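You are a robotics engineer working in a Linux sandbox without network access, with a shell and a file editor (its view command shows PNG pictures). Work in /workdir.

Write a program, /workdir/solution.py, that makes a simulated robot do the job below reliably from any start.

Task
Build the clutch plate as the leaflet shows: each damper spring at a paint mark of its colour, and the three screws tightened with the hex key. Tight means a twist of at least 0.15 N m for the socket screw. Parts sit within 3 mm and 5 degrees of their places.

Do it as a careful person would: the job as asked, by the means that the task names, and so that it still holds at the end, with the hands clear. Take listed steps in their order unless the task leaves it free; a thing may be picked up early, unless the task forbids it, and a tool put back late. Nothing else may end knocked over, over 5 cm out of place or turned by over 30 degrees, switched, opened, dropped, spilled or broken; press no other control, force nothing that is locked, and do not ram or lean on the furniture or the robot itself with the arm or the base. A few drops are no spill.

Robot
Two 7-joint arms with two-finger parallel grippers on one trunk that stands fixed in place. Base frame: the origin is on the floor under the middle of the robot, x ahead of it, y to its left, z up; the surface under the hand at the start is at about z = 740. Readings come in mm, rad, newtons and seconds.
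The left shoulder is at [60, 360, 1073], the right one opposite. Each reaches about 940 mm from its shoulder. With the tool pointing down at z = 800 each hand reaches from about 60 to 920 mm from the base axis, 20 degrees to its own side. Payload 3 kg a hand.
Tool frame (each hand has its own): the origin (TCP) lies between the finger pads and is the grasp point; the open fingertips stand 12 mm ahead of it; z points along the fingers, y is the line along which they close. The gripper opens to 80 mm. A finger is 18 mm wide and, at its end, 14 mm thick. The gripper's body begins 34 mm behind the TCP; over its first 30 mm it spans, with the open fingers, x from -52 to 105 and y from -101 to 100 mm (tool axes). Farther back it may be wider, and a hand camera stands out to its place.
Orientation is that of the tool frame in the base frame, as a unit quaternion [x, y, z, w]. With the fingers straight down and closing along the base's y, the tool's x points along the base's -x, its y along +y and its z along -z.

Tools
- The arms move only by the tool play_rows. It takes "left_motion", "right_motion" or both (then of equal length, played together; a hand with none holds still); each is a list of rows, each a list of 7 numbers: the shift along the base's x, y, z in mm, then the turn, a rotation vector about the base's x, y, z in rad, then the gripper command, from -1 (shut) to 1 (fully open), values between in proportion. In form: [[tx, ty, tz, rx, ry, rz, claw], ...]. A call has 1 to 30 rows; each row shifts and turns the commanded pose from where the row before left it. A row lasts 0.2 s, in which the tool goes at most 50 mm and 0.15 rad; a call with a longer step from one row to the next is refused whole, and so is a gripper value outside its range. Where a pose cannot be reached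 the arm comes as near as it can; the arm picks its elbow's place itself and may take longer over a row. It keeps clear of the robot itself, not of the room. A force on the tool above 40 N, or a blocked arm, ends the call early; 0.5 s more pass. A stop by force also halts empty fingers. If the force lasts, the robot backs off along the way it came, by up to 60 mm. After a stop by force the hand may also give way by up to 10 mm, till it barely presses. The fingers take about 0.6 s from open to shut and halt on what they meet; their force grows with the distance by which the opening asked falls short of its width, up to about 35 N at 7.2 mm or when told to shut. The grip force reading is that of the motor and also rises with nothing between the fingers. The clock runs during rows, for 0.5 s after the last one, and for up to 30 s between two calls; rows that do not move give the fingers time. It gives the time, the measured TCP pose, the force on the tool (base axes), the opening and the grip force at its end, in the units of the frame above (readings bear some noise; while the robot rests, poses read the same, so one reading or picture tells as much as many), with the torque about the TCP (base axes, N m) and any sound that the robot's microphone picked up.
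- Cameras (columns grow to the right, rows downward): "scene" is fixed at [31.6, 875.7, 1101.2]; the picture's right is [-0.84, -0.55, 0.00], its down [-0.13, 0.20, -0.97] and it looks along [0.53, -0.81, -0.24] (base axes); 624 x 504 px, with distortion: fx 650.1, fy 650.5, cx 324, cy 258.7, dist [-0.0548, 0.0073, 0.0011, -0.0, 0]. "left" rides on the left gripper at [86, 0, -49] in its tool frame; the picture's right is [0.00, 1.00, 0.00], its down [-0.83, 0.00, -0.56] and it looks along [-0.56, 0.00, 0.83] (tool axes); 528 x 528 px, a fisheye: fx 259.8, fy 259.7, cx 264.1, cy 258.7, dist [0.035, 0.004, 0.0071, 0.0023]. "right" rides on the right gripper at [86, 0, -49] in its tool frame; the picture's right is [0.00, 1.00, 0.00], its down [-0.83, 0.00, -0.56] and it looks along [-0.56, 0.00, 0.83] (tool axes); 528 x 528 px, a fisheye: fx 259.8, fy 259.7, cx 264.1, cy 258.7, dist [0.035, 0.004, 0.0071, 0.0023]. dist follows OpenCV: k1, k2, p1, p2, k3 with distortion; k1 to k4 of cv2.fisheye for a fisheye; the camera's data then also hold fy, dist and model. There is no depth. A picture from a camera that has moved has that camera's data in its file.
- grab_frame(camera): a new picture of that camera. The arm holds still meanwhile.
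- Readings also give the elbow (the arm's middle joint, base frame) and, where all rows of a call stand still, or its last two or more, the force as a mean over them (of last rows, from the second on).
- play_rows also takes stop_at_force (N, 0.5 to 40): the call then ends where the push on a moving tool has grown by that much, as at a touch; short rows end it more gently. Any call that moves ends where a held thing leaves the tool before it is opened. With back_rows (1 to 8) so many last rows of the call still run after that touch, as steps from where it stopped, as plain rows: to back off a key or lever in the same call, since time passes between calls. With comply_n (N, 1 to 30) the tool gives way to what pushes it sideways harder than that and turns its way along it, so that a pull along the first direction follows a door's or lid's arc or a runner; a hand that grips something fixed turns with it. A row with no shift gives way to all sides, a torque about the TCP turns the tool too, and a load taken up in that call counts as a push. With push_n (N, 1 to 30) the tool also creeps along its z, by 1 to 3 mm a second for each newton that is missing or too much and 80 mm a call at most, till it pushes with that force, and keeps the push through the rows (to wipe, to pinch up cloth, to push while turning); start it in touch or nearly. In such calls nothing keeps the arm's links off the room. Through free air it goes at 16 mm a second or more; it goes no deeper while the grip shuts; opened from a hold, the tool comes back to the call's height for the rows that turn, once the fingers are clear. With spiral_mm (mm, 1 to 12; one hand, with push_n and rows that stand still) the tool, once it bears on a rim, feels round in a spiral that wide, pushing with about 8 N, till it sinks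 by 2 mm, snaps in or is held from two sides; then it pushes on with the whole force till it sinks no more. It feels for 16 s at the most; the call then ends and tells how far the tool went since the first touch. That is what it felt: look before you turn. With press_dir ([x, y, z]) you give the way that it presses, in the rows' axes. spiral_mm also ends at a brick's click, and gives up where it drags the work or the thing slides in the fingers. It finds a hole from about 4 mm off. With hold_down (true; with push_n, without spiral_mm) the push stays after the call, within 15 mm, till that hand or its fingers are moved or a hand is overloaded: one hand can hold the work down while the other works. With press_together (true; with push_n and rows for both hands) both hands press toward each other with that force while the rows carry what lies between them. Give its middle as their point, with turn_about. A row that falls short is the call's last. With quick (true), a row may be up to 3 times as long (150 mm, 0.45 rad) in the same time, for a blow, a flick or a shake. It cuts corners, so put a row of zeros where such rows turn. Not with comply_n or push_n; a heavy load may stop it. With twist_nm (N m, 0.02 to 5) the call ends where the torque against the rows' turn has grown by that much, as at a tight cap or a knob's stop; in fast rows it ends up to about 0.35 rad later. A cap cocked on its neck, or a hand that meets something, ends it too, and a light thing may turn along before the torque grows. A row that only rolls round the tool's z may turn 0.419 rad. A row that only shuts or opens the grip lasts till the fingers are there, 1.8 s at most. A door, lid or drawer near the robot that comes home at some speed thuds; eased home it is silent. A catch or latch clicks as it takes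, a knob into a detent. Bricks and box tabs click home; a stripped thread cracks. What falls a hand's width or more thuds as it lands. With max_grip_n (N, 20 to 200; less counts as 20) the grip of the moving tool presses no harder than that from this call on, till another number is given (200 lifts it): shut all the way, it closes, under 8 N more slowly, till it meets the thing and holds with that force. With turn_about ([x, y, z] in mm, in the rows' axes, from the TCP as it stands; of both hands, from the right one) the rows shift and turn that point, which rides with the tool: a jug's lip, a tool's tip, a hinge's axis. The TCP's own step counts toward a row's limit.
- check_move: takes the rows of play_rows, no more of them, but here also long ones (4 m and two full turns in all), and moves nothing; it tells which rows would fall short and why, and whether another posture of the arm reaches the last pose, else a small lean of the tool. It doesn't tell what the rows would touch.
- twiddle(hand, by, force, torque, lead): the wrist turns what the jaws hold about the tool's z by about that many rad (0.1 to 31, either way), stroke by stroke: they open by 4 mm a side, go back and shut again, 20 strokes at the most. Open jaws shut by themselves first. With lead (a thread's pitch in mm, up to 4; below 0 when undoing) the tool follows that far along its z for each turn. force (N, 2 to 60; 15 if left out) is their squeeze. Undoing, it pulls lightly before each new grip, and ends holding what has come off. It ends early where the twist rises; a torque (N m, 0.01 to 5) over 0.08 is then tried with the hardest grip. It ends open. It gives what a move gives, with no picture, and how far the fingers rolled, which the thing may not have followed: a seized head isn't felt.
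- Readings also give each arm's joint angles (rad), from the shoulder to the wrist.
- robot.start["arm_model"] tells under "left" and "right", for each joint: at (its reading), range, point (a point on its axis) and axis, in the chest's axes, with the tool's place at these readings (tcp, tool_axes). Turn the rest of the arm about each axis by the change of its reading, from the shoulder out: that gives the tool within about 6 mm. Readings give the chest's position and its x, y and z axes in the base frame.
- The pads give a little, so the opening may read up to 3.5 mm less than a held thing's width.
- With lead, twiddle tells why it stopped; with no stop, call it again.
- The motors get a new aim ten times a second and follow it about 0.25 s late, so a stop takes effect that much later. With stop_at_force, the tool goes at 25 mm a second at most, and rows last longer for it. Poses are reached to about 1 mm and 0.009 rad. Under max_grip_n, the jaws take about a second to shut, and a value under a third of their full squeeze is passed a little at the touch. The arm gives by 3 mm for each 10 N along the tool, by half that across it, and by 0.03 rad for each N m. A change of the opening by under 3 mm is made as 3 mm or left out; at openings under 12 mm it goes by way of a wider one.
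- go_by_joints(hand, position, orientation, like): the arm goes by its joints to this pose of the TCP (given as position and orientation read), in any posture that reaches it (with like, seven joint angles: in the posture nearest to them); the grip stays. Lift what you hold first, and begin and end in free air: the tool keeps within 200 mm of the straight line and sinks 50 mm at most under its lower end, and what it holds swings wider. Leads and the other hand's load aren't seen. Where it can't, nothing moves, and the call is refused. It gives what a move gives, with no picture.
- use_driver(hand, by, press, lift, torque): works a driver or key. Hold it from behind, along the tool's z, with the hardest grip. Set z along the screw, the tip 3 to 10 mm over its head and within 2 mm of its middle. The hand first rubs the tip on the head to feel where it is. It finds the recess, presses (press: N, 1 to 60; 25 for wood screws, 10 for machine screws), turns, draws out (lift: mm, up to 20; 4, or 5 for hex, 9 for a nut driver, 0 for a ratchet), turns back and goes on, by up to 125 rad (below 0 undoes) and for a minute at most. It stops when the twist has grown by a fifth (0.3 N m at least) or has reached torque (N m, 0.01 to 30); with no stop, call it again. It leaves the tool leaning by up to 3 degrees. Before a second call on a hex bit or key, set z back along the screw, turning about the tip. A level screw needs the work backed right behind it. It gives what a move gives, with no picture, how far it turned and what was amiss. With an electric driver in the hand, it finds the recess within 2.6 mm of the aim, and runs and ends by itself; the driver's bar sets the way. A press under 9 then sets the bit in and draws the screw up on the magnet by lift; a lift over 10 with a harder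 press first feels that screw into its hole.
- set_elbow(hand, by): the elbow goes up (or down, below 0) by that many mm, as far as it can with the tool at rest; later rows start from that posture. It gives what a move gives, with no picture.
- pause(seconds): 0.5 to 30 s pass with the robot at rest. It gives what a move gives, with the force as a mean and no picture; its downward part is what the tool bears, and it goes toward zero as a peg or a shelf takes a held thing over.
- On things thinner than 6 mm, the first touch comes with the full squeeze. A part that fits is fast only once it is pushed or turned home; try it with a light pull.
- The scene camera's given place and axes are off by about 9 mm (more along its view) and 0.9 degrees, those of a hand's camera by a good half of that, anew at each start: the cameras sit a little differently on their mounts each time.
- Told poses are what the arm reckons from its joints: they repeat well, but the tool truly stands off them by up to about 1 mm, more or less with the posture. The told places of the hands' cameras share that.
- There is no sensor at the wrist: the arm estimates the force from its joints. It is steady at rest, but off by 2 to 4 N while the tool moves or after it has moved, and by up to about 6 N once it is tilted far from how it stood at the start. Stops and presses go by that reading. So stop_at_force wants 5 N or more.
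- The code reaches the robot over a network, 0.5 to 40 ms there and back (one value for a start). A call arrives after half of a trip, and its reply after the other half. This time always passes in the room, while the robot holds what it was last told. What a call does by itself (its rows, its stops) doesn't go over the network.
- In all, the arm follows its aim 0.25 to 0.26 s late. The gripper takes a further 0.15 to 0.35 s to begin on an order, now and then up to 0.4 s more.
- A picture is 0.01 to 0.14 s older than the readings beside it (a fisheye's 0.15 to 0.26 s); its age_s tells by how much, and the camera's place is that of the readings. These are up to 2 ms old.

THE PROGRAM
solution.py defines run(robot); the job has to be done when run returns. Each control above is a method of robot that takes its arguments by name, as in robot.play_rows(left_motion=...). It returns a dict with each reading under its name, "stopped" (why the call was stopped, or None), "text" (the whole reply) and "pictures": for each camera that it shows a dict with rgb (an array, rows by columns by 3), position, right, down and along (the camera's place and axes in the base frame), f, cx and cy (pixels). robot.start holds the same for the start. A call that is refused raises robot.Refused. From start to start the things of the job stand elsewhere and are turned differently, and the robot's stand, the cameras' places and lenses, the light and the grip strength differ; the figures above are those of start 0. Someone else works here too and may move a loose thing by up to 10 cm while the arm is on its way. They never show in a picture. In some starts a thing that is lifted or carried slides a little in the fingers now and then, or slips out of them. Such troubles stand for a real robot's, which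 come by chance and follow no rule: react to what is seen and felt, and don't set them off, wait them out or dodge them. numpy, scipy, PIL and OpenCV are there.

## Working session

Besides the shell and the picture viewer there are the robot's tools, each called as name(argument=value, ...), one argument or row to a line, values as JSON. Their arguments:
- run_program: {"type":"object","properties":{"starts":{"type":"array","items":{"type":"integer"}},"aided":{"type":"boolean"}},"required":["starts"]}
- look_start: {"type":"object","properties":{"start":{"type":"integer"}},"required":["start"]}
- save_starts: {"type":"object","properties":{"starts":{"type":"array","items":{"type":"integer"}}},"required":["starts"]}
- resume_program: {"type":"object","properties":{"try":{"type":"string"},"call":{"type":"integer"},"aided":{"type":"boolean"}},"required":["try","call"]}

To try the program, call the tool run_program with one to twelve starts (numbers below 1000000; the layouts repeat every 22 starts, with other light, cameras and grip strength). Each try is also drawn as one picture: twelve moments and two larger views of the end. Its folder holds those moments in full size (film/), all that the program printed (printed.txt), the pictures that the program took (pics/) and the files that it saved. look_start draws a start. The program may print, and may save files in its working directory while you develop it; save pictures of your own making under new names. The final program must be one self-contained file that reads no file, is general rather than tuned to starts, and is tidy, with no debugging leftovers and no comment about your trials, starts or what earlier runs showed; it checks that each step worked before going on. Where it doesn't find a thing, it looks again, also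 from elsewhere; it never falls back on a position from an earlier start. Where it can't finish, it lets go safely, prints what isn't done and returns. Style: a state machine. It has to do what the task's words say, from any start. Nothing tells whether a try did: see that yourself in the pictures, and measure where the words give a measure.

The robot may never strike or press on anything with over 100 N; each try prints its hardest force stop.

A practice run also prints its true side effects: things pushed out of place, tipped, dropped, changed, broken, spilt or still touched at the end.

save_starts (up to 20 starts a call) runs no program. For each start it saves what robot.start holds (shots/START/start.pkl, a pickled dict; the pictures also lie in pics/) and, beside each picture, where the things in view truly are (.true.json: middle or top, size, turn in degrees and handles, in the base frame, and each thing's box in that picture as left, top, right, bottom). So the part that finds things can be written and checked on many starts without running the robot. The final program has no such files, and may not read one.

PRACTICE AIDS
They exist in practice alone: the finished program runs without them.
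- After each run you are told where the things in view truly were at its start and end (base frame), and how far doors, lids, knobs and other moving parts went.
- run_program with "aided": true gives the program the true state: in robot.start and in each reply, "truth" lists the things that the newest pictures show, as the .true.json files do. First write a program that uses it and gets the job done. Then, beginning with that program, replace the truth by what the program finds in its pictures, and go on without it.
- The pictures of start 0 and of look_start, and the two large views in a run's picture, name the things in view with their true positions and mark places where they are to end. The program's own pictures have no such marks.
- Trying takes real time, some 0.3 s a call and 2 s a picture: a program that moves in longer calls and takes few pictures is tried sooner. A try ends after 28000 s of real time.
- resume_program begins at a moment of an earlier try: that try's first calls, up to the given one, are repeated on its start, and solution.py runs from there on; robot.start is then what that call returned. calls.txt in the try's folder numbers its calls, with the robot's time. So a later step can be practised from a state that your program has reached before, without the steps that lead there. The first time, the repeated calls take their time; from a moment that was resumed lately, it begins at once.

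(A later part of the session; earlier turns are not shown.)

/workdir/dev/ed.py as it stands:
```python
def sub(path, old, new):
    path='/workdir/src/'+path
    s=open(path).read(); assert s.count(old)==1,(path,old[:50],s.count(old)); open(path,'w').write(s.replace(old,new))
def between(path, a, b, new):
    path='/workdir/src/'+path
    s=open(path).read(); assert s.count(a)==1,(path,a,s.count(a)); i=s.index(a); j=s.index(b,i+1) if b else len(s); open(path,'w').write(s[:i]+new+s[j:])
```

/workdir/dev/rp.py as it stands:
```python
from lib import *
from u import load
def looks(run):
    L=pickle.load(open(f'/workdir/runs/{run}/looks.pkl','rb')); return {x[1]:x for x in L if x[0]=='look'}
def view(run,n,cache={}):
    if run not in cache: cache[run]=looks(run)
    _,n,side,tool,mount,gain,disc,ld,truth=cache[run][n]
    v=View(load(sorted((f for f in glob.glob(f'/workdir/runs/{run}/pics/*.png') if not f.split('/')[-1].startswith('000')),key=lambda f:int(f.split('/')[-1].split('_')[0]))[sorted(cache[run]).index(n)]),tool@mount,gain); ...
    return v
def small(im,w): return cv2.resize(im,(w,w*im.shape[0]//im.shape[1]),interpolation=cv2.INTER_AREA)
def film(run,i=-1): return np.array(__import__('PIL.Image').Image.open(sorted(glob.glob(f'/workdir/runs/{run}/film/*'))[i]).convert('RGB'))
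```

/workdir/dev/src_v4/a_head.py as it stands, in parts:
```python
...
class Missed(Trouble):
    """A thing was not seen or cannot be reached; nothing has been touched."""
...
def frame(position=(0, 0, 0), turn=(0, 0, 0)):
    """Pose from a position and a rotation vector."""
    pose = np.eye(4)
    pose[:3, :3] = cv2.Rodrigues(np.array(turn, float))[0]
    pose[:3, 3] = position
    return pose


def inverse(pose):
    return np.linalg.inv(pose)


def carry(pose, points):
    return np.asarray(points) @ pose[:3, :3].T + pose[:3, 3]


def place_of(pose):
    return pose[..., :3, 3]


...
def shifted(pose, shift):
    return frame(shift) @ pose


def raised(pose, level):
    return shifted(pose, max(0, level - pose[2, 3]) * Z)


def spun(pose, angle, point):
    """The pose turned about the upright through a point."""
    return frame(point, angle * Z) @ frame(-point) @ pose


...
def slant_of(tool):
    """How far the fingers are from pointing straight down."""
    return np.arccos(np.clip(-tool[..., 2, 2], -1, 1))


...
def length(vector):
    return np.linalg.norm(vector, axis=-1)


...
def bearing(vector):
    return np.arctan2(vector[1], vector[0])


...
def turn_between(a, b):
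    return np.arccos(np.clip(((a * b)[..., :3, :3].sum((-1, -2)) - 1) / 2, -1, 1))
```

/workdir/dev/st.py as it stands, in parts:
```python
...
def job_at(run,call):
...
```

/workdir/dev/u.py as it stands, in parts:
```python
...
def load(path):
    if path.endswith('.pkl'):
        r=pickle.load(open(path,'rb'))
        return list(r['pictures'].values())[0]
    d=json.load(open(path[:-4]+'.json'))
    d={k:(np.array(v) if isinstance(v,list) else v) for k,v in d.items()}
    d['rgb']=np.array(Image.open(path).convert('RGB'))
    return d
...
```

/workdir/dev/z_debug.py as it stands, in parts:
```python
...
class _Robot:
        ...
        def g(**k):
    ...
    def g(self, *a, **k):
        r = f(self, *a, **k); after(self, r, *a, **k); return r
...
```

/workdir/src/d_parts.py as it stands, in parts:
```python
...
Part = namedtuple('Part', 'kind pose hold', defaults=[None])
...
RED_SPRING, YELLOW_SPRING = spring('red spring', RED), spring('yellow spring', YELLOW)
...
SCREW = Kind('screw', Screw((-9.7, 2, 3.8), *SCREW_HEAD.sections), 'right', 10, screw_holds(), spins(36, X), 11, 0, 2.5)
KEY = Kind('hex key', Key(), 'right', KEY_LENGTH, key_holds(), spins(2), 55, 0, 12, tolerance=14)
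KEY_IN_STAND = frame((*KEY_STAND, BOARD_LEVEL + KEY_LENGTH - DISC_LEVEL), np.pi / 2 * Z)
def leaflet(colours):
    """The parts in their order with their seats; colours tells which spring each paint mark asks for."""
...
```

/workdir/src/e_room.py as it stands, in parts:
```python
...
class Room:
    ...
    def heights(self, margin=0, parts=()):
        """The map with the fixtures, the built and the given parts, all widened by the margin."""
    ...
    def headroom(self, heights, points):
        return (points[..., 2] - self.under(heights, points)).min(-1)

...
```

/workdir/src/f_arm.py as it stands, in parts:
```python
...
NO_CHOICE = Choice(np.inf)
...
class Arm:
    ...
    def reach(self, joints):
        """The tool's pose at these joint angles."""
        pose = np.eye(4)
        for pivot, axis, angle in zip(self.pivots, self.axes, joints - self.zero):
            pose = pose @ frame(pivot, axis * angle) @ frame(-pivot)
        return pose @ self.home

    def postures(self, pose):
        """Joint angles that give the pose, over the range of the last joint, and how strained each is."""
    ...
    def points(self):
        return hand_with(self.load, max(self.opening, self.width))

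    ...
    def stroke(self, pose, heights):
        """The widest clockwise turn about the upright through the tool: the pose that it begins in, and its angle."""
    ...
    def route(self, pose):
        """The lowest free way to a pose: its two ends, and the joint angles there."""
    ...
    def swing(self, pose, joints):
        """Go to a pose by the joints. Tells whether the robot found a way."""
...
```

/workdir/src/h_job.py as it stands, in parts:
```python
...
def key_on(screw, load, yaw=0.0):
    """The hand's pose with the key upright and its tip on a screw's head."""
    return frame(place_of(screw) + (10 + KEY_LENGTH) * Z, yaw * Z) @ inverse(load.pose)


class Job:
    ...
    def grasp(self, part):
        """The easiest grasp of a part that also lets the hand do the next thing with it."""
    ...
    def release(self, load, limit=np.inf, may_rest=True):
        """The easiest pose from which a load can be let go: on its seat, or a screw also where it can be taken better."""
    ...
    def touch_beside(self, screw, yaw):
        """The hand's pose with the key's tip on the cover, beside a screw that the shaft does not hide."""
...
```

```bash
cd /workdir/dev && ls ../shots | tr '\n' ' '; cat > t52.py <<'E'
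from st import *
import json,time
from multiprocessing import Pool
def one(s):
    j=job_at('020_start80',135)
    T=None
    for f in glob.glob(f'/workdir/shots/{s}/pics/*.true.json'):
        d=json.load(open(f)); d=d if isinstance(d,list) else d.get('things',d)
        for t in d:
            if t['name']=='lined clutch disc': T=t
    disc=frame((*T['centre'][:2],778.3)); a=j.arms['right']; j.arm=a
    j.room.disc=a.disc=disc
    steps=leaflet([RED_SPRING,YELLOW_SPRING]*3)
    j.room.built=[Part(p.kind,disc@p.pose) for p in steps[:11]]
    j.untightened=[shifted(p.pose,-6*Z) for p in steps[11:14]]
    j.room.built+=[Part(SCREW,disc@p) for p in j.untightened]
    j.todo=steps[14:]; key=Part(KEY,disc@KEY_IN_STAND); j.room.loose=[key]
    t0=time.time(); g=j.grasp(key); t1=time.time()-t0
    if g is NO_CHOICE: return f'{s} NO GRASP'
    j.room.loose=[]
    a.load=Part(KEY,inverse(g.hold.pose),g.hold); a.opening=0; a.width=15
    def go(p):
        st,en,f,l=a.route(p); a.goal=p; q,k=a.postures(p); a.joints=q[k.argmin()]; return round(en[2,3]-p[2,3])
    a.goal=shifted(g.pose,45*Z); q,k=a.postures(a.goal); a.joints=q[k.argmin()]
    out=f"{s} C{place_of(disc)[:2]} cost {g.cost:.1f} slant {np.degrees(slant_of(g.pose)):.0f} t{t1:.0f}"
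    for u in j.untightened:
        screw=disc@u
        for rep in range(2):
            try:
                start,ang=a.stroke(key_on(screw,a.load),j.room.heights(4)); yaw=bearing((start@a.load.pose)[:3,0])
                touch=j.touch_beside(screw,yaw)
                up=go(shifted(touch,22*Z))
                if rep: out+=f" | {ang:.1f} turn {turn_between(touch,start):.1f} up {up}"
                a.goal=shifted(spun(start,-ang,place_of(screw)),9*Z); q,k=a.postures(a.goal); a.joints=q[k.argmin()]
            except Trouble as e: out+=f" | {e}"
    try: go(shifted(j.release(a.load).pose,55*Z))
    except Exception as e: out+=f' back {e}'
    return out
with Pool(4) as p:
    for r in p.map(one,range(22)): print(r)
E
python3 t52.py
```

```text
0 1 10 11 12 13 14 15 16 17 18 19 2 20 21 22 23 3 4 5 6 7 8 9 multiprocessing.pool.RemoteTraceback: 
"""
Traceback (most recent call last):
  File "/workdir/dev/t52.py", line 11, in one
    disc=frame((*T['centre'][:2],778.3)); a=j.arms['right']; j.arm=a
                 ~^^^^^^^^^^
TypeError: 'NoneType' object is not subscriptable
"""

The above exception was the direct cause of the following exception:

Traceback (most recent call last):
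  File "/workdir/dev/t52.py", line 40, in <module>
    for r in p.map(one,range(22)): print(r)
             ~~~~~^^^^^^^^^^^^^^^
TypeError: 'NoneType' object is not subscriptable
```

```bash
cd /workdir/dev && ls ../shots/0/pics; head -c 600 ../shots/0/pics/000_right.true.json; echo; grep -l "lined clutch" ../shots/*/pics/*.true.json | wc -l; cat lib.py | head -20; nproc
```

```text
000_left.json
000_left.png
000_left.true.json
000_right.json
000_right.png
000_right.true.json
000_scene.json
000_scene.png
000_scene.true.json
{"time_s": 0.0, "things": [{"name": "splined hub", "centre": [607.0, 332.0, 768.0], "size": [149.0, 147.0, 32.0], "yaw": -90.0, "tilt": 0, "foot_top_z": [752.0, 784.0], "box": [505, 144, 575, 239]}, {"name": "damper cover", "centre": [611.0, -266.0, 759.0], "size": [161.0, 159.0, 14.0], "yaw": -179.0, "tilt": 0, "foot_top_z": [752.0, 766.0], "box": [127, 107, 255, 234]}, {"name": "friction washer", "centre": [473.0, -120.0, 761.0], "size": [59.0, 58.0, 3.0], "yaw": -90.0, "tilt": 0, "foot_top_z": [760.0, 763.0], "box": [286, 28, 347, 86]}, {"name": "friction washer", "centre": [473.0, -270.0, 
66
import sys,pickle,glob,json,time
src=''.join(open(f).read() for f in sorted(glob.glob('/workdir/src/[a-z]_*.py')))
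if open('/workdir/dev/_sol.py').read()!=src: open('/workdir/dev/_sol.py','w').write(src)
from _sol import *
import _sol as S
from u import save,tile,label,gam,up
np.set_printoptions(precision=2,suppress=True,linewidth=200)
def rec(path):
    r=pickle.load(open(f'/workdir/runs/{path}.pkl','rb')); h=list(r['pictures'])[0]; s=r['state']
    return r['pictures'][h],(frame(s[h+'_position'],Rotation.from_quat(s[h+'_orientation']).as_rotvec()) if h!='scene' else None),r
def overlay(view,sets,centre=None,half=100,f=3,g=0.7):
    if centre is None: x0=y0=0; im=view.rgb
    else:
        u,v=np.round(view.project(np.array(centre,float))).astype(int); x0,y0=u-half,v-half
        im=np.pad(view.rgb,((300,300),(300,300),(0,0)))[y0+300:y0+300+2*half,x0+300:x0+300+2*half]
    im=gam(up(np.clip(im,0,255).astype(np.uint8),f),g)
    for pts,col in zip(sets,[(0,255,0),(255,0,255),(0,255,255),(255,255,255)]*9):
        for q in (view.project(pts)-[x0,y0]+0.5)*f-0.5:
            x,y=np.round(q).astype(int)
            if 0<=x<im.shape[1]-1 and 0<=y<im.shape[0]-1: im[y:y+2,x:x+2]=col
2
```

```bash
cd /workdir/dev && sed -i "s/if t\['name'\]=='lined clutch disc': T=t/if t['name']=='lined clutch disc': T=t\n            if t['name']=='long hex key' and T is None: T=dict(centre=np.array(t['centre'])+[144,350,0])/; s/Pool(4)/Pool(2)/; s/^    disc=frame/    if T is None: return f'{s} not seen'\n    disc=frame/" t52.py && python3 t52.py
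```

```text
0 C[547.  70.] cost 3.1 slant 0 t3 | 4.9 turn 0.0 up 35 | 4.7 turn 0.0 up 15 | 4.7 turn 0.0 up 15
1 C[447. -80.] cost 9.0 slant 16 t4 | 4.5 turn 0.0 up 35 | 3.5 turn 0.0 up 15 | 2.6 turn 0.3 up 15
2 C[747. -30.] cost 6.8 slant 10 t4 | 1.6 turn 0.0 up 15 | the right arm has no free way | the right arm has no free way | the right arm has no free way | the right arm has no free way
3 C[497.  70.] cost 5.4 slant 10 t5 | 4.7 turn 0.0 up 35 | 4.7 turn 0.0 up 55 | 4.7 turn 0.0 up 55
4 C[497.  70.] cost 5.4 slant 10 t4 | 4.7 turn 0.0 up 35 | 4.7 turn 0.0 up 55 | 4.7 turn 0.0 up 55
5 C[547.  70.] cost 3.1 slant 0 t3 | 4.9 turn 0.0 up 35 | 4.7 turn 0.0 up 15 | 4.7 turn 0.0 up 15
6 C[697. -80.] cost 2.8 slant 0 t3 | 4.7 turn 0.0 up 35 | 4.7 turn 0.0 up 15 | 4.7 turn 0.0 up 35
7 C[497.  70.] cost 5.4 slant 10 t5 | 4.7 turn 0.0 up 35 | 4.7 turn 0.0 up 55 | 4.7 turn 0.0 up 55
8 C[497.  20.] cost 5.5 slant 10 t6 | 4.7 turn 0.0 up 35 | 4.5 turn 0.0 up 15 | 4.7 turn 0.0 up 35
9 C[497. -80.] cost 6.0 slant 10 t4 | 4.9 turn 0.0 up 15 | 2.8 turn 0.0 up 15 | 4.7 turn 0.0 up 15
10 C[497. -80.] cost 6.0 slant 10 t4 | 4.9 turn 0.0 up 15 | 2.8 turn 0.0 up 15 | 4.7 turn 0.0 up 15
11 C[597.  20.] cost 3.4 slant 0 t3 | 4.7 turn 0.0 up 35 | 4.7 turn 0.0 up 35 | 4.7 turn 0.0 up 35
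12 C[497.  70.] cost 5.4 slant 10 t6 | 4.7 turn 0.0 up 35 | 4.7 turn 0.0 up 55 | 4.7 turn 0.0 up 55
13 C[447. -80.] cost 9.0 slant 16 t4 | 4.5 turn 0.0 up 35 | 3.5 turn 0.0 up 15 | 2.6 turn 0.3 up 15
14 C[547. -30.] cost 3.2 slant 0 t3 | 4.7 turn 0.0 up 15 | 4.5 turn 0.0 up 15 | 4.7 turn 0.0 up 35
15 C[497.  20.] cost 5.5 slant 10 t6 | 4.7 turn 0.0 up 35 | 4.5 turn 0.0 up 15 | 4.7 turn 0.0 up 35
16 C[547.  20.] cost 3.2 slant 0 t4 | 4.7 turn 0.0 up 35 | 4.5 turn 0.0 up 15 | 4.9 turn 0.0 up 35
17 C[547.  70.] cost 3.1 slant 0 t4 | 4.9 turn 0.0 up 35 | 4.7 turn 0.0 up 15 | 4.7 turn 0.0 up 15
18 C[597.  20.] cost 3.4 slant 0 t3 | 4.7 turn 0.0 up 35 | 4.7 turn 0.0 up 35 | 4.7 turn 0.0 up 35
19 C[547.  20.] cost 3.2 slant 0 t4 | 4.7 turn 0.0 up 35 | 4.5 turn 0.0 up 15 | 4.9 turn 0.0 up 35
20 C[547. -30.] cost 3.2 slant 0 t3 | 4.7 turn 0.0 up 15 | 4.5 turn 0.0 up 15 | 4.7 turn 0.0 up 35
21 C[547. -30.] cost 3.2 slant 0 t4 | 4.7 turn 0.0 up 15 | 4.5 turn 0.0 up 15 | 4.7 turn 0.0 up 35
```

```bash
cd /workdir/dev && cat > t53.py <<'E'
from st import *
j=job_at('020_start80',135)
disc=frame((747,-30,778.3)); a=j.arms['right']; j.arm=a
j.room.disc=a.disc=disc
steps=leaflet([RED_SPRING,YELLOW_SPRING]*3)
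j.room.built=[Part(p.kind,disc@p.pose) for p in steps[:11]]
j.untightened=[shifted(p.pose,-6*Z) for p in steps[11:14]]
j.room.built+=[Part(SCREW,disc@p) for p in j.untightened]
j.todo=steps[14:]; key=Part(KEY,disc@KEY_IN_STAND); j.room.loose=[key]
g=j.grasp(key); j.room.loose=[]
a.load=Part(KEY,inverse(g.hold.pose),g.hold); a.opening=0; a.width=15
S0=[]
for u in j.untightened:
    screw=disc@u
    start,ang=a.stroke(key_on(screw,a.load),j.room.heights(4)); yaw=bearing((start@a.load.pose)[:3,0])
    S0.append((shifted(j.touch_beside(screw,yaw),22*Z),shifted(spun(start,-ang,place_of(screw)),9*Z),ang))
a.goal=S0[0][1]; q,k=a.postures(a.goal); a.joints=q[k.argmin()]; pose=S0[1][0]
heights=j.room.heights(18); pts=a.points()
print([s[2] for s in S0],place_of(a.goal),place_of(pose))
for level in range(900,1200,20):
    s,e=raised(a.goal,level),raised(pose,level)
    (A,x),(B,y)=a.postures(s),a.postures(e); x=x+length(A-a.joints)**2
    if not np.isfinite(x).any() or np.isinf(y.min()): print(level,'unreach',np.isfinite(x).any(),y.min()); continue
    f,l=A[np.nanargmin(x)],B[y.argmin()]
    print(level,f,l,np.array([j.room.headroom(heights,carry(a.reach(q),pts)) for q in np.linspace(f,l,16)]).round())
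E
python3 t53.py
```

```text
[np.float64(1.5707963267948966), np.float64(4.71238898038469), np.float64(4.363323129985824)] [782.    30.62 921.3 ] [679.73 -49.34 924.8 ]
900 [ 0.55  1.09 -0.06  0.76 -0.08  1.18  0.9 ] [ 0.38  0.68  0.07  1.43  0.06  1.17 -2.55] [  9.   9.   8. -10. -10. -10.  -9.  -9.  -9.  -8.  -8.  -8.   3.  21.  12.  13.]
920 [ 0.55  1.09 -0.06  0.76 -0.08  1.18  0.9 ] [ 0.38  0.68  0.07  1.43  0.06  1.17 -2.55] [  9.   9.   8. -10. -10. -10.  -9.  -9.  -9.  -8.  -8.  -8.   3.  21.  12.  13.]
940 [ 0.54  1.08 -0.04  0.73 -0.1   1.22  0.9 ] [ 0.39  0.66  0.07  1.42  0.06  1.2  -2.55] [28. 28. 28. 19.  8.  8.  9.  9.  9.  9.  9.  9. 19. 37. 28. 28.]
960 unreach False 0.04777881653307196
980 unreach False 0.04873645345092476
1000 unreach False 0.050197410240115814
1020 unreach False 0.05234934128590782
1040 unreach False 0.055455530024832625
1060 unreach False 0.0598967118024908
1080 unreach False 0.0641930970847521
1100 unreach False 0.06918786675883967
1120 unreach False 0.07789647211100137
1140 unreach False 0.09414083339069482
1160 unreach False 0.1306052100520877
1180 unreach False 0.27826921287138223
```

```bash
cd /workdir && cat > /tmp/e4.py <<'E'
import sys; sys.path.insert(0,'/workdir/dev')
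from ed import *
between('f_arm.py',"    def route(self, pose):","    def swing(self",'''    def route(self, pose):
        """The lowest free way to a pose: its two ends, and the joint angles there."""
        heights, points = self.room.heights(18, self.room.loose), self.points()
        start, first, end, last = self.goal, self.joints, None, None
        for level in range(780, 1200, 20):
            (starts, early), (ends, late) = (self.postures(raised(each, level)) for each in (self.goal, pose))
            if level > self.goal[2, 3] and early.min() < np.inf:
                start, first = raised(self.goal, level), starts[np.nanargmin(early + length(starts - self.joints) ** 2)]
            if late.min() < np.inf:
                end, last = raised(pose, level), ends[late.argmin()]
            if end is not None and all(self.room.headroom(heights, carry(self.reach(joints), points)) > 14
                                       for joints in np.linspace(first, last, 16)):
                return start, end, first, last
        self.failures.append(pose)
        raise Missed(f'the {self.side} arm has no free way')

''')
E
python3 /tmp/e4.py; cd dev; python3 t52.py | head -4; cd ..; dev/mk.sh
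```

```text
0 C[547.  70.] cost 3.1 slant 0 t4 | 4.9 turn 0.0 up 35 | 4.7 turn 0.0 up 15 | 4.7 turn 0.0 up 15
1 C[447. -80.] cost 9.0 slant 16 t4 | 4.5 turn 0.0 up 35 | 3.5 turn 0.0 up 15 | 2.6 turn 0.3 up 15
2 C[747. -30.] cost 6.8 slant 10 t4 | 1.6 turn 0.0 up 15 | 4.7 turn 0.0 up 35 | 4.4 turn 0.0 up 15
3 C[497.  70.] cost 5.4 slant 10 t5 | 4.7 turn 0.0 up 35 | 4.7 turn 0.0 up 55 | 4.7 turn 0.0 up 55
```

run_program(
  starts=[88,89,90,91,94,96,97,99,102,104,107,109],
  aided=true,
)

```text
start 88: the program ran to its end; ended at 1567 s after 1126 calls; force stops 0; side effects: none; picture: runs/021_start88/film.png
truly, at the start (base frame, mm): splined hub middle [607.0, 332.0, 768.0], turned -90.0 degrees; damper cover middle [611.0, -266.0, 759.0], turned -179.0 degrees; friction washer middle [473.0, -120.0, 761.0], turned -90.0 degrees; friction washer middle [473.0, -270.0, 761.0], turned -90.0 degrees; blue preload ring middle [473.0, -195.0, 761.0], turned -90.0 degrees; red damper spring middle [560.0, 445.0, 762.0], turned -109.0 degrees; yellow damper spring middle [421.0, 405.0, 762.0], turned -90.0 degrees; red damper spring middle [472.0, 310.0, 762.0], turned -180.0 degrees; yellow damper spring middle [421.0, 337.0, 762.0], turned -90.0 degrees; red damper spring middle [483.0, 269.0, 762.0], turned -90.0 degrees; yellow damper spring middle [421.0, 269.0, 762.0], turned -90.0 degrees; socket screw middle [359.0, -36.0, 750.0], turned 148.0 degrees; socket screw middle [405.0, -158.0, 763.0], turned -90.0 degrees; socket screw middle [357.0, -198.0, 750.0], turned -165.0 degrees; long hex key middle [403.0, -280.0, 810.0], turned -90.0 degrees; lined clutch disc middle [547.0, 70.0, 788.0], turned -90.0 degrees
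truly, at the end (base frame, mm): splined hub middle [547.0, 70.0, 797.0], turned -90.0 degrees; damper cover middle [547.0, 70.0, 799.0], turned -90.0 degrees; friction washer middle [547.0, 70.0, 788.0], turned 139.0 degrees; blue preload ring middle [547.0, 70.0, 791.0], turned -15.0 degrees; red damper spring middle [592.0, 96.0, 784.0], turned -60.0 degrees; yellow damper spring middle [502.0, 44.0, 784.0], turned 120.0 degrees; red damper spring middle [547.0, 18.0, 784.0], turned -180.0 degrees; yellow damper spring middle [547.0, 122.0, 784.0], turned 0.0 degrees; red damper spring middle [502.0, 96.0, 784.0], turned 60.0 degrees; yellow damper spring middle [593.0, 44.0, 784.0], turned -120.0 degrees; socket screw middle [582.0, 131.0, 793.0], turned 134.0 degrees; socket screw middle [582.0, 9.0, 793.0], turned 99.0 degrees; socket screw middle [477.0, 70.0, 793.0], turned 143.0 degrees
t=1567 real=6313 ['399:the right arm did not get to its place', '1108:the right arm was stopped on its way', '1111:the right arm was stopped on its way']

start 89: the program ran to its end; ended at 1070 s after 776 calls; force stops 0; side effects: none; picture: runs/021_start89/film.png
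truly, at the start (base frame, mm): splined hub middle [515.0, 295.0, 768.0], turned 149.0 degrees; damper cover middle [507.0, -338.0, 759.0], turned -90.0 degrees; friction washer middle [373.0, -270.0, 761.0], turned -90.0 degrees; friction washer middle [373.0, -420.0, 761.0], turned -90.0 degrees; blue preload ring middle [373.0, -345.0, 761.0], turned -90.0 degrees; red damper spring middle [364.0, 219.0, 762.0], turned -13.0 degrees; yellow damper spring middle [313.0, 293.0, 762.0], turned 134.0 degrees; red damper spring middle [383.0, 187.0, 762.0], turned -90.0 degrees; yellow damper spring middle [321.0, 187.0, 762.0], turned -90.0 degrees; red damper spring middle [500.0, 150.0, 762.0], turned -157.0 degrees; yellow damper spring middle [321.0, 119.0, 762.0], turned -90.0 degrees; socket screw middle [305.0, -260.0, 763.0], turned -90.0 degrees; socket screw middle [252.0, -313.0, 746.0], turned -57.0 degrees; socket screw middle [305.0, -356.0, 763.0], turned -90.0 degrees; long hex key middle [303.0, -430.0, 810.0], turned -90.0 degrees; clutch plate leaflet middle [745.0, -94.0, 873.0], turned -86.0 degrees
truly, at the end (base frame, mm): splined hub middle [447.0, -80.0, 797.0], turned 150.0 degrees; damper cover middle [507.0, -338.0, 759.0], turned -90.0 degrees; friction washer middle [373.0, -420.0, 761.0], turned -90.0 degrees; blue preload ring middle [373.0, -345.0, 761.0], turned -90.0 degrees; red damper spring middle [492.0, -54.0, 784.0], turned -60.0 degrees; yellow damper spring middle [448.0, -28.0, 784.0], turned -180.0 degrees; red damper spring middle [402.0, -54.0, 784.0], turned -119.0 degrees; yellow damper spring middle [403.0, -106.0, 784.0], turned 120.0 degrees; red damper spring middle [447.0, -132.0, 784.0], turned -180.0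 degrees; yellow damper spring middle [492.0, -106.0, 784.0], turned 60.0 degrees; socket screw middle [305.0, -260.0, 763.0], turned -90.0 degrees; socket screw middle [252.0, -313.0, 746.0], turned -57.0 degrees; socket screw middle [305.0, -356.0, 763.0], turned -90.0 degrees
Not in place: friction washer, preload ring, cover, screw, screw, screw, hex key. Screws put in but not tightened: 0
t=1070 real=2753 ['256:the yellow spring is not where it was seen', '341:no friction washer is within reach', '389:no friction washer is within reach', '438:no friction washer is within reach', '486:no friction washer is within reach', '534:no friction washer is within reach']

start 90: the program ran to its end; ended at 853 s after 786 calls; force stops 0; side effects: none; picture: runs/021_start90/film.png
truly, at the start (base frame, mm): splined hub middle [794.0, 338.0, 768.0], turned -76.0 degrees; damper cover middle [807.0, -288.0, 759.0], turned -90.0 degrees; friction washer middle [673.0, -220.0, 761.0], turned -90.0 degrees; friction washer middle [673.0, -370.0, 761.0], turned -90.0 degrees; blue preload ring middle [673.0, -295.0, 761.0], turned -90.0 degrees; red damper spring middle [662.0, 347.0, 762.0], turned 120.0 degrees; yellow damper spring middle [661.0, 285.0, 762.0], turned -72.0 degrees; red damper spring middle [683.0, 237.0, 762.0], turned -90.0 degrees; yellow damper spring middle [588.0, 220.0, 762.0], turned 111.0 degrees; red damper spring middle [683.0, 169.0, 762.0], turned -90.0 degrees; yellow damper spring middle [621.0, 169.0, 762.0], turned -90.0 degrees; socket screw middle [605.0, -210.0, 763.0], turned -90.0 degrees; socket screw middle [605.0, -258.0, 763.0], turned -90.0 degrees; socket screw middle [552.0, -286.0, 746.0], turned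 -124.0 degrees; long hex key middle [603.0, -380.0, 810.0], turned -90.0 degrees; lined clutch disc middle [747.0, -30.0, 788.0], turned -90.0 degrees
truly, at the end (base frame, mm): splined hub middle [748.0, -30.0, 797.0], turned 150.0 degrees; damper cover middle [807.0, -288.0, 759.0], turned -90.0 degrees; friction washer middle [673.0, -370.0, 761.0], turned -90.0 degrees; blue preload ring middle [673.0, -295.0, 761.0], turned -90.0 degrees; red damper spring middle [702.0, -4.0, 784.0], turned -120.0 degrees; yellow damper spring middle [661.0, 285.0, 762.0], turned -72.0 degrees; red damper spring middle [707.0, 181.0, 764.0], turned 180.0 degrees; yellow damper spring middle [588.0, 220.0, 762.0], turned 111.0 degrees; red damper spring middle [793.0, -4.0, 784.0], turned -60.0 degrees; yellow damper spring middle [621.0, 169.0, 762.0], turned -90.0 degrees
Not in place: red spring, red spring, yellow spring, yellow spring, yellow spring, friction washer, preload ring, cover, screw, screw, screw, hex key. Screws put in but not tightened: 0
t=853 real=3525 ['138:the left arm did not get to its place', '171:the left hand cannot reach the seat', '266:the red spring does not go in', '369:the red spring does not go in', '471:the red spring does not go in', '573:the red spring does not go in']

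start 91: the program ran to its end; ended at 1601 s after 1188 calls; force stops 0; side effects: none; picture: runs/021_start91/film.png
truly, at the start (base frame, mm): splined hub middle [604.0, 408.0, 768.0], turned -142.0 degrees; damper cover middle [557.0, -188.0, 759.0], turned -90.0 degrees; friction washer middle [423.0, -120.0, 761.0], turned -90.0 degrees; friction washer middle [423.0, -270.0, 761.0], turned -90.0 degrees; blue preload ring middle [423.0, -195.0, 761.0], turned -90.0 degrees; red damper spring middle [412.0, 440.0, 762.0], turned -12.0 degrees; yellow damper spring middle [312.0, 511.0, 750.0], turned 34.0 degrees; red damper spring middle [433.0, 337.0, 762.0], turned -90.0 degrees; yellow damper spring middle [371.0, 337.0, 762.0], turned -90.0 degrees; red damper spring middle [433.0, 269.0, 762.0], turned -90.0 degrees; yellow damper spring middle [371.0, 269.0, 762.0], turned -90.0 degrees; socket screw middle [355.0, -110.0, 763.0], turned -90.0 degrees; socket screw middle [311.0, -134.0, 750.0], turned 176.0 degrees; socket screw middle [317.0, -195.0, 747.0], turned -84.0 degrees; long hex key middle [353.0, -280.0, 810.0], turned -90.0 degrees; lined clutch disc middle [497.0, 70.0, 788.0], turned -90.0 degrees
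truly, at the end (base frame, mm): splined hub middle [498.0, 70.0, 797.0], turned 30.0 degrees; damper cover middle [498.0, 70.0, 799.0], turned -90.0 degrees; friction washer middle [498.0, 70.0, 788.0], turned 109.0 degrees; blue preload ring middle [497.0, 70.0, 791.0], turned -31.0 degrees; red damper spring middle [452.0, 96.0, 784.0], turned 60.0 degrees; yellow damper spring middle [498.0, 122.0, 784.0], turned 0.0 degrees; red damper spring middle [543.0, 96.0, 784.0], turned -59.0 degrees; yellow damper spring middle [453.0, 44.0, 784.0], turned -60.0 degrees; red damper spring middle [498.0, 18.0, 784.0], turned 0.0 degrees; yellow damper spring middle [542.0, 44.0, 784.0], turned 60.0 degrees; socket screw middle [532.0, 9.0, 794.0], turned 56.0 degrees; socket screw middle [427.0, 70.0, 794.0], turned -67.0 degrees; socket screw middle [532.0, 131.0, 793.0], turned -16.0 degrees
Not in place: hex key. Screws put in but not tightened: 3
t=1601 real=6069 ['139:the left arm did not get to its place', '319:the friction washer cannot be put in as it is held', '342:the friction washer is not where it was seen', '718:the right arm did not get to its place', '1177:the screw does not get tight']

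start 94: the program ran to its end; ended at 752 s after 589 calls; force stops 0; side effects: none; picture: runs/021_start94/film.png
truly, at the start (base frame, mm): splined hub middle [757.0, 182.0, 768.0], turned -90.0 degrees; damper cover middle [783.0, -423.0, 759.0], turned 99.0 degrees; friction washer middle [623.0, -270.0, 761.0], turned -90.0 degrees; friction washer middle [623.0, -420.0, 761.0], turned -90.0 degrees; blue preload ring middle [623.0, -345.0, 761.0], turned -90.0 degrees; red damper spring middle [708.0, 404.0, 750.0], turned -1.0 degrees; yellow damper spring middle [590.0, 294.0, 762.0], turned -129.0 degrees; red damper spring middle [633.0, 187.0, 762.0], turned -90.0 degrees; yellow damper spring middle [571.0, 187.0, 762.0], turned -90.0 degrees; red damper spring middle [633.0, 119.0, 762.0], turned -90.0 degrees; yellow damper spring middle [571.0, 119.0, 762.0], turned -90.0 degrees; socket screw middle [526.0, -259.0, 758.0], turned -15.0 degrees; socket screw middle [555.0, -308.0, 763.0], turned -90.0 degrees; socket screw middle [555.0, -356.0, 763.0], turned -90.0 degrees; long hex key middle [553.0, -430.0, 810.0], turned -90.0 degrees; lined clutch disc middle [697.0, -80.0, 788.0], turned -90.0 degrees
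truly, at the end (base frame, mm): splined hub middle [697.0, -80.0, 797.0], turned -90.0 degrees; damper cover middle [783.0, -423.0, 759.0], turned 99.0 degrees; friction washer middle [623.0, -420.0, 761.0], turned -90.0 degrees; blue preload ring middle [623.0, -345.0, 761.0], turned -90.0 degrees; red damper spring middle [698.0, -132.0, 784.0], turned 0.0 degrees; yellow damper spring middle [590.0, 294.0, 762.0], turned -129.0 degrees; red damper spring middle [742.0, -54.0, 784.0], turned 120.0 degrees; yellow damper spring middle [571.0, 187.0, 762.0], turned -90.0 degrees; red damper spring middle [652.0, -54.0, 784.0], turned -120.0 degrees; yellow damper spring middle [571.0, 119.0, 762.0], turned -90.0 degrees; socket screw middle [526.0, -259.0, 758.0], turned -15.0 degrees; socket screw middle [555.0, -308.0, 763.0], turned -90.0 degrees; socket screw middle [555.0, -356.0, 763.0], turned -90.0 degrees
Not in place: red spring, yellow spring, yellow spring, yellow spring, friction washer, preload ring, cover, screw, screw, screw, hex key. Screws put in but not tightened: 0
t=752 real=1756 ['108:the left arm did not get to its place', '201:the left hand cannot reach the seat', '247:no red spring is within reach', '303:no red spring is within reach', '347:no red spring is within reach', '367:the red spring is not where it was seen']

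start 96: the program ran to its end; ended at 804 s after 651 calls; force stops 0; side effects: none; picture: runs/021_start96/film.png
truly, at the start (base frame, mm): splined hub middle [557.0, 282.0, 768.0], turned -90.0 degrees; damper cover middle [582.0, -335.0, 759.0], turned 75.0 degrees; friction washer middle [423.0, -170.0, 761.0], turned -90.0 degrees; friction washer middle [423.0, -320.0, 761.0], turned -90.0 degrees; blue preload ring middle [423.0, -245.0, 761.0], turned -90.0 degrees; red damper spring middle [502.0, 412.0, 762.0], turned -171.0 degrees; yellow damper spring middle [372.0, 400.0, 762.0], turned -121.0 degrees; red damper spring middle [401.0, 337.0, 762.0], turned 29.0 degrees; yellow damper spring middle [333.0, 335.0, 762.0], turned -105.0 degrees; red damper spring middle [431.0, 248.0, 762.0], turned 96.0 degrees; yellow damper spring middle [328.0, 266.0, 762.0], turned -97.0 degrees; socket screw middle [320.0, -79.0, 750.0], turned -117.0 degrees; socket screw middle [355.0, -208.0, 763.0], turned -90.0 degrees; socket screw middle [355.0, -256.0, 763.0], turned -90.0 degrees; lined clutch disc middle [497.0, 20.0, 788.0], turned -90.0 degrees; clutch plate leaflet middle [797.0, 1.0, 873.0], turned -87.0 degrees
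truly, at the end (base frame, mm): splined hub middle [497.0, 20.0, 797.0], turned 150.0 degrees; damper cover middle [582.0, -335.0, 759.0], turned 75.0 degrees; friction washer middle [497.0, 20.0, 788.0], turned -144.0 degrees; blue preload ring middle [423.0, -245.0, 761.0], turned -90.0 degrees; red damper spring middle [497.0, -32.0, 784.0], turned 179.0 degrees; yellow damper spring middle [542.0, -6.0, 784.0], turned -121.0 degrees; red damper spring middle [542.0, 46.0, 784.0], turned 120.0 degrees; yellow damper spring middle [497.0, 72.0, 784.0], turned 180.0 degrees; red damper spring middle [452.0, 46.0, 784.0], turned 60.0 degrees; yellow damper spring middle [451.0, -6.0, 784.0], turned -60.0 degrees; socket screw middle [319.0, -79.0, 750.0], turned -117.0 degrees; socket screw middle [355.0, -208.0, 763.0], turned -90.0 degrees; socket screw middle [355.0, -256.0, 763.0], turned -90.0 degrees
Not in place: friction washer, preload ring, cover, screw, screw, screw, hex key. Screws put in but not tightened: 0
t=804 real=2156 ['292:the right arm did not get to its place', '317:the right arm did not get to its place', '363:the friction washer does not sit rightly', '398:no friction washer is within reach', '440:no friction washer is within reach', '482:no friction washer is within reach']

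start 97: the program ran to its end; ended at 1517 s after 1106 calls; force stops 0; side effects: none; picture: runs/021_start97/film.png
truly, at the start (base frame, mm): splined hub middle [577.0, 271.0, 768.0], turned -170.0 degrees; damper cover middle [584.0, -434.0, 759.0], turned -91.0 degrees; friction washer middle [423.0, -270.0, 761.0], turned -90.0 degrees; friction washer middle [423.0, -420.0, 761.0], turned -90.0 degrees; blue preload ring middle [423.0, -345.0, 761.0], turned -90.0 degrees; red damper spring middle [433.0, 255.0, 762.0], turned -90.0 degrees; yellow damper spring middle [401.0, 307.0, 762.0], turned 156.0 degrees; red damper spring middle [433.0, 187.0, 762.0], turned -90.0 degrees; yellow damper spring middle [344.0, 200.0, 762.0], turned -129.0 degrees; red damper spring middle [496.0, 120.0, 762.0], turned 80.0 degrees; yellow damper spring middle [371.0, 119.0, 762.0], turned -90.0 degrees; socket screw middle [303.0, -282.0, 746.0], turned -148.0 degrees; socket screw middle [355.0, -308.0, 763.0], turned -90.0 degrees; socket screw middle [298.0, -336.0, 746.0], turned 23.0 degrees; lined clutch disc middle [497.0, -80.0, 788.0], turned -90.0 degrees; clutch plate leaflet middle [784.0, -71.0, 873.0], turned -91.0 degrees
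truly, at the end (base frame, mm): splined hub middle [497.0, -80.0, 797.0], turned 30.0 degrees; damper cover middle [497.0, -80.0, 799.0], turned -91.0 degrees; red damper spring middle [452.0, -54.0, 784.0], turned 60.0 degrees; yellow damper spring middle [542.0, -106.0, 784.0], turned -120.0 degrees; red damper spring middle [497.0, -132.0, 784.0], turned 0.0 degrees; yellow damper spring middle [498.0, -28.0, 784.0], turned 0.0 degrees; red damper spring middle [542.0, -55.0, 784.0], turned 120.0 degrees; yellow damper spring middle [452.0, -106.0, 784.0], turned 119.0 degrees; socket screw middle [532.0, -19.0, 793.0], turned 145.0 degrees; socket screw middle [532.0, -141.0, 794.0], turned -62.0 degrees
Not in place: screw, hex key. Screws put in but not tightened: 2
t=1516 real=5049 ['327:the right arm was stopped on its way', '484:the right arm did not get to its place', '499:the right arm did not get to its place', '523:the right arm was stopped on its way', '714:no screw is within reach', '762:no screw is within reach']

start 99: the program ran to its end; ended at 985 s after 816 calls; force stops 0; side effects: none; picture: runs/021_start99/film.png
truly, at the start (base frame, mm): splined hub middle [703.0, 352.0, 768.0], turned -150.0 degrees; damper cover middle [688.0, -323.0, 759.0], turned 2.0 degrees; friction washer middle [523.0, -170.0, 761.0], turned -90.0 degrees; friction washer middle [523.0, -320.0, 761.0], turned -90.0 degrees; blue preload ring middle [523.0, -245.0, 761.0], turned -90.0 degrees; red damper spring middle [533.0, 355.0, 762.0], turned -90.0 degrees; yellow damper spring middle [468.0, 397.0, 762.0], turned -91.0 degrees; red damper spring middle [533.0, 287.0, 762.0], turned -90.0 degrees; yellow damper spring middle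 [454.0, 312.0, 762.0], turned 159.0 degrees; red damper spring middle [533.0, 219.0, 762.0], turned -90.0 degrees; yellow damper spring middle [471.0, 219.0, 762.0], turned -90.0 degrees; socket screw middle [417.0, -187.0, 746.0], turned -41.0 degrees; socket screw middle [467.0, -221.0, 758.0], turned 111.0 degrees; socket screw middle [455.0, -256.0, 763.0], turned -90.0 degrees; long hex key middle [453.0, -330.0, 810.0], turned -90.0 degrees; lined clutch disc middle [597.0, 20.0, 788.0], turned -90.0 degrees
truly, at the end (base frame, mm): splined hub middle [597.0, 20.0, 797.0], turned 30.0 degrees; damper cover middle [688.0, -323.0, 759.0], turned 2.0 degrees; friction washer middle [523.0, -320.0, 761.0], turned -90.0 degrees; blue preload ring middle [523.0, -245.0, 761.0], turned -90.0 degrees; red damper spring middle [552.0, 46.0, 784.0], turned 61.0 degrees; yellow damper spring middle [583.0, 166.0, 762.0], turned -19.0 degrees; red damper spring middle [597.0, -32.0, 784.0], turned 0.0 degrees; yellow damper spring middle [642.0, -6.0, 784.0], turned 60.0 degrees; red damper spring middle [642.0, 46.0, 784.0], turned -59.0 degrees; yellow damper spring middle [553.0, -6.0, 784.0], turned -61.0 degrees; socket screw middle [417.0, -187.0, 746.0], turned -41.0 degrees; socket screw middle [467.0, -221.0, 758.0], turned 111.0 degrees; socket screw middle [455.0, -256.0, 763.0], turned -90.0 degrees
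Not in place: yellow spring, friction washer, preload ring, cover, screw, screw, screw, hex key. Screws put in but not tightened: 0
t=985 real=2511 ['175:the left arm was stopped on its way', '261:the left arm was stopped on its way', '350:no yellow spring is within reach', '401:no yellow spring is within reach', '452:no yellow spring is within reach', '506:no yellow spring is within reach']

start 102: the program ran to its end; ended at 939 s after 693 calls; force stops 0; side effects: none; picture: runs/021_start102/film.png
truly, at the start (base frame, mm): splined hub middle [607.0, 232.0, 768.0], turned -90.0 degrees; damper cover middle [621.0, -354.0, 759.0], turned -167.0 degrees; friction washer middle [473.0, -220.0, 761.0], turned -90.0 degrees; friction washer middle [473.0, -370.0, 761.0], turned -90.0 degrees; blue preload ring middle [473.0, -295.0, 761.0], turned -90.0 degrees; red damper spring middle [466.0, 354.0, 762.0], turned 154.0 degrees; yellow damper spring middle [412.0, 366.0, 762.0], turned 22.0 degrees; red damper spring middle [444.0, 264.0, 762.0], turned 173.0 degrees; yellow damper spring middle [385.0, 215.0, 762.0], turned 172.0 degrees; red damper spring middle [483.0, 169.0, 762.0], turned -90.0 degrees; yellow damper spring middle [421.0, 169.0, 762.0], turned -90.0 degrees; socket screw middle [405.0, -210.0, 763.0], turned -90.0 degrees; socket screw middle [405.0, -258.0, 763.0], turned -90.0 degrees; socket screw middle [368.0, -321.0, 750.0], turned -162.0 degrees; long hex key middle [403.0, -380.0, 810.0], turned -90.0 degrees; lined clutch disc middle [547.0, -30.0, 788.0], turned -90.0 degrees
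truly, at the end (base frame, mm): splined hub middle [547.0, -30.0, 797.0], turned -90.0 degrees; damper cover middle [547.0, -30.0, 799.0], turned 150.0 degrees; friction washer middle [548.0, -30.0, 788.0], turned -80.0 degrees; blue preload ring middle [547.0, -29.0, 791.0], turned -111.0 degrees; red damper spring middle [547.0, -82.0, 784.0], turned -180.0 degrees; yellow damper spring middle [547.0, 23.0, 784.0], turned 0.0 degrees; red damper spring middle [502.0, -4.0, 784.0], turned -120.0 degrees; yellow damper spring middle [592.0, -56.0, 784.0], turned -120.0 degrees; red damper spring middle [593.0, -4.0, 784.0], turned 120.0 degrees; yellow damper spring middle [502.0, -56.0, 784.0], turned 120.0 degrees; socket screw middle [582.0, 31.0, 794.0], turned -18.0 degrees; socket screw middle [582.0, -90.0, 794.0], turned -140.0 degrees; socket screw middle [368.0, -321.0, 750.0], turned -162.0 degrees
Not in place: screw, hex key. Screws put in but not tightened: 2
t=939 real=3085 ['545:the right arm did not get to its place', '563:the right arm did not get to its place', '566:the right arm did not get to its place', '584:the right arm did not get to its place', '602:the right arm did not get to its place', '620:the right arm did not get to its place']

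start 104: the program ran to its end; ended at 883 s after 754 calls; force stops 0; side effects: none; picture: runs/021_start104/film.png
truly, at the start (base frame, mm): splined hub middle [662.0, 334.0, 768.0], turned -82.0 degrees; damper cover middle [607.0, -238.0, 759.0], turned -90.0 degrees; friction washer middle [473.0, -170.0, 761.0], turned -90.0 degrees; friction washer middle [473.0, -320.0, 761.0], turned -90.0 degrees; blue preload ring middle [473.0, -245.0, 761.0], turned -90.0 degrees; red damper spring middle [440.0, 338.0, 762.0], turned -131.0 degrees; yellow damper spring middle [354.0, 371.0, 750.0], turned 139.0 degrees; red damper spring middle [542.0, 314.0, 762.0], turned 106.0 degrees; yellow damper spring middle [380.0, 268.0, 762.0], turned -5.0 degrees; red damper spring middle [483.0, 219.0, 762.0], turned -90.0 degrees; yellow damper spring middle [421.0, 219.0, 762.0], turned -90.0 degrees; socket screw middle [405.0, -160.0, 763.0], turned -90.0 degrees; socket screw middle [353.0, -186.0, 746.0], turned 152.0 degrees; socket screw middle [366.0, -246.0, 746.0], turned 180.0 degrees; lined clutch disc middle [547.0, 20.0, 788.0], turned -90.0 degrees; clutch job board middle [535.0, 20.0, 761.0], turned -90.0 degrees
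truly, at the end (base frame, mm): splined hub middle [547.0, 20.0, 797.0], turned -90.0 degrees; damper cover middle [607.0, -238.0, 759.0], turned -90.0 degrees; friction washer middle [473.0, -320.0, 761.0], turned -90.0 degrees; blue preload ring middle [473.0, -245.0, 761.0], turned -90.0 degrees; red damper spring middle [502.0, 46.0, 784.0], turned 61.0 degrees; yellow damper spring middle [547.0, 72.0, 784.0], turned 180.0 degrees; red damper spring middle [592.0, 46.0, 784.0], turned 120.0 degrees; yellow damper spring middle [503.0, -6.0, 784.0], turned -60.0 degrees; red damper spring middle [547.0, -32.0, 784.0], turned 180.0 degrees; yellow damper spring middle [592.0, -6.0, 784.0], turned -120.0 degrees; socket screw middle [405.0, -160.0, 763.0], turned -90.0 degrees; socket screw middle [353.0, -186.0, 746.0], turned 152.0 degrees; socket screw middle [366.0, -246.0, 746.0], turned 180.0 degrees
Not in place: yellow spring, friction washer, preload ring, cover, screw, screw, screw, hex key. Screws put in but not tightened: 0
t=883 real=2310 ['103:the red spring is not where it was seen', '315:the yellow spring does not sit rightly', '371:no yellow spring is within reach', '429:no yellow spring is within reach', '476:no yellow spring is within reach', '543:the yellow spring cannot be grasped there']

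start 107: the program ran to its end; ended at 1267 s after 893 calls; force stops 0; side effects: none; picture: runs/021_start107/film.png
truly, at the start (base frame, mm): splined hub middle [643.0, 363.0, 768.0], turned 130.0 degrees; damper cover middle [622.0, -327.0, 759.0], turned -172.0 degrees; friction washer middle [473.0, -170.0, 761.0], turned -90.0 degrees; friction washer middle [473.0, -320.0, 761.0], turned -90.0 degrees; blue preload ring middle [473.0, -245.0, 761.0], turned -90.0 degrees; red damper spring middle [469.0, 433.0, 757.0], turned 86.0 degrees; yellow damper spring middle [377.0, 435.0, 750.0], turned 27.0 degrees; red damper spring middle [493.0, 321.0, 762.0], turned -172.0 degrees; yellow damper spring middle [378.0, 324.0, 762.0], turned 95.0 degrees; red damper spring middle [483.0, 219.0, 762.0], turned -90.0 degrees; yellow damper spring middle [385.0, 261.0, 762.0], turned 89.0 degrees; socket screw middle [405.0, -160.0, 763.0], turned -90.0 degrees; socket screw middle [367.0, -207.0, 750.0], turned 161.0 degrees; socket screw middle [405.0, -256.0, 763.0], turned -90.0 degrees; lined clutch disc middle [547.0, 20.0, 788.0], turned -90.0 degrees; clutch job board middle [535.0, 20.0, 761.0], turned -90.0 degrees
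truly, at the end (base frame, mm): splined hub middle [547.0, 20.0, 797.0], turned 30.0 degrees; damper cover middle [547.0, 20.0, 799.0], turned 150.0 degrees; friction washer middle [548.0, 20.0, 788.0], turned -131.0 degrees; red damper spring middle [547.0, -32.0, 784.0], turned 0.0 degrees; yellow damper spring middle [502.0, -6.0, 784.0], turned -60.0 degrees; red damper spring middle [502.0, 46.0, 784.0], turned -121.0 degrees; yellow damper spring middle [548.0, 73.0, 784.0], turned 0.0 degrees; red damper spring middle [593.0, 46.0, 784.0], turned 120.0 degrees; yellow damper spring middle [592.0, -5.0, 784.0], turned 60.0 degrees; socket screw middle [582.0, -41.0, 793.0], turned -108.0 degrees; socket screw middle [582.0, 81.0, 793.0], turned 61.0 degrees; socket screw middle [477.0, 20.0, 793.0], turned -148.0 degrees
t=1266 real=5255 ['111:the left arm was stopped on its way']

start 109: the program ran to its end; ended at 1212 s after 872 calls; force stops 0; side effects: none; picture: runs/021_start109/film.png
truly, at the start (base frame, mm): splined hub middle [631.0, 325.0, 768.0], turned 154.0 degrees; damper cover middle [617.0, -344.0, 759.0], turned 92.0 degrees; friction washer middle [473.0, -220.0, 761.0], turned -90.0 degrees; friction washer middle [473.0, -370.0, 761.0], turned -90.0 degrees; blue preload ring middle [473.0, -295.0, 761.0], turned -90.0 degrees; red damper spring middle [470.0, 266.0, 762.0], turned 4.0 degrees; yellow damper spring middle [363.0, 289.0, 757.0], turned 179.0 degrees; red damper spring middle [483.0, 237.0, 762.0], turned -89.0 degrees; yellow damper spring middle [394.0, 219.0, 762.0], turned 142.0 degrees; red damper spring middle [596.0, 158.0, 762.0], turned -73.0 degrees; yellow damper spring middle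 [421.0, 169.0, 762.0], turned -90.0 degrees; socket screw middle [358.0, -211.0, 750.0], turned -159.0 degrees; socket screw middle [405.0, -258.0, 763.0], turned -90.0 degrees; socket screw middle [405.0, -306.0, 763.0], turned -90.0 degrees; long hex key middle [403.0, -380.0, 810.0], turned -90.0 degrees; clutch plate leaflet middle [852.0, -73.0, 873.0], turned -97.0 degrees
truly, at the end (base frame, mm): splined hub middle [548.0, -30.0, 797.0], turned 30.0 degrees; damper cover middle [548.0, -30.0, 799.0], turned 30.0 degrees; friction washer middle [548.0, -30.0, 788.0], turned 110.0 degrees; blue preload ring middle [548.0, -29.0, 791.0], turned -64.0 degrees; red damper spring middle [547.0, -82.0, 784.0], turned 0.0 degrees; yellow damper spring middle [593.0, -56.0, 784.0], turned -120.0 degrees; red damper spring middle [502.0, -4.0, 784.0], turned -120.0 degrees; yellow damper spring middle [502.0, -56.0, 784.0], turned -60.0 degrees; red damper spring middle [593.0, -4.0, 784.0], turned -60.0 degrees; yellow damper spring middle [547.0, 22.0, 784.0], turned 0.0 degrees; socket screw middle [477.0, -30.0, 793.0], turned -89.0 degrees; socket screw middle [582.0, 31.0, 793.0], turned 94.0 degrees; socket screw middle [582.0, -91.0, 793.0], turned -143.0 degrees
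t=1212 real=5024 ['257:the yellow spring cannot be grasped there', '616:the fingers met something on their way to the scre']
```

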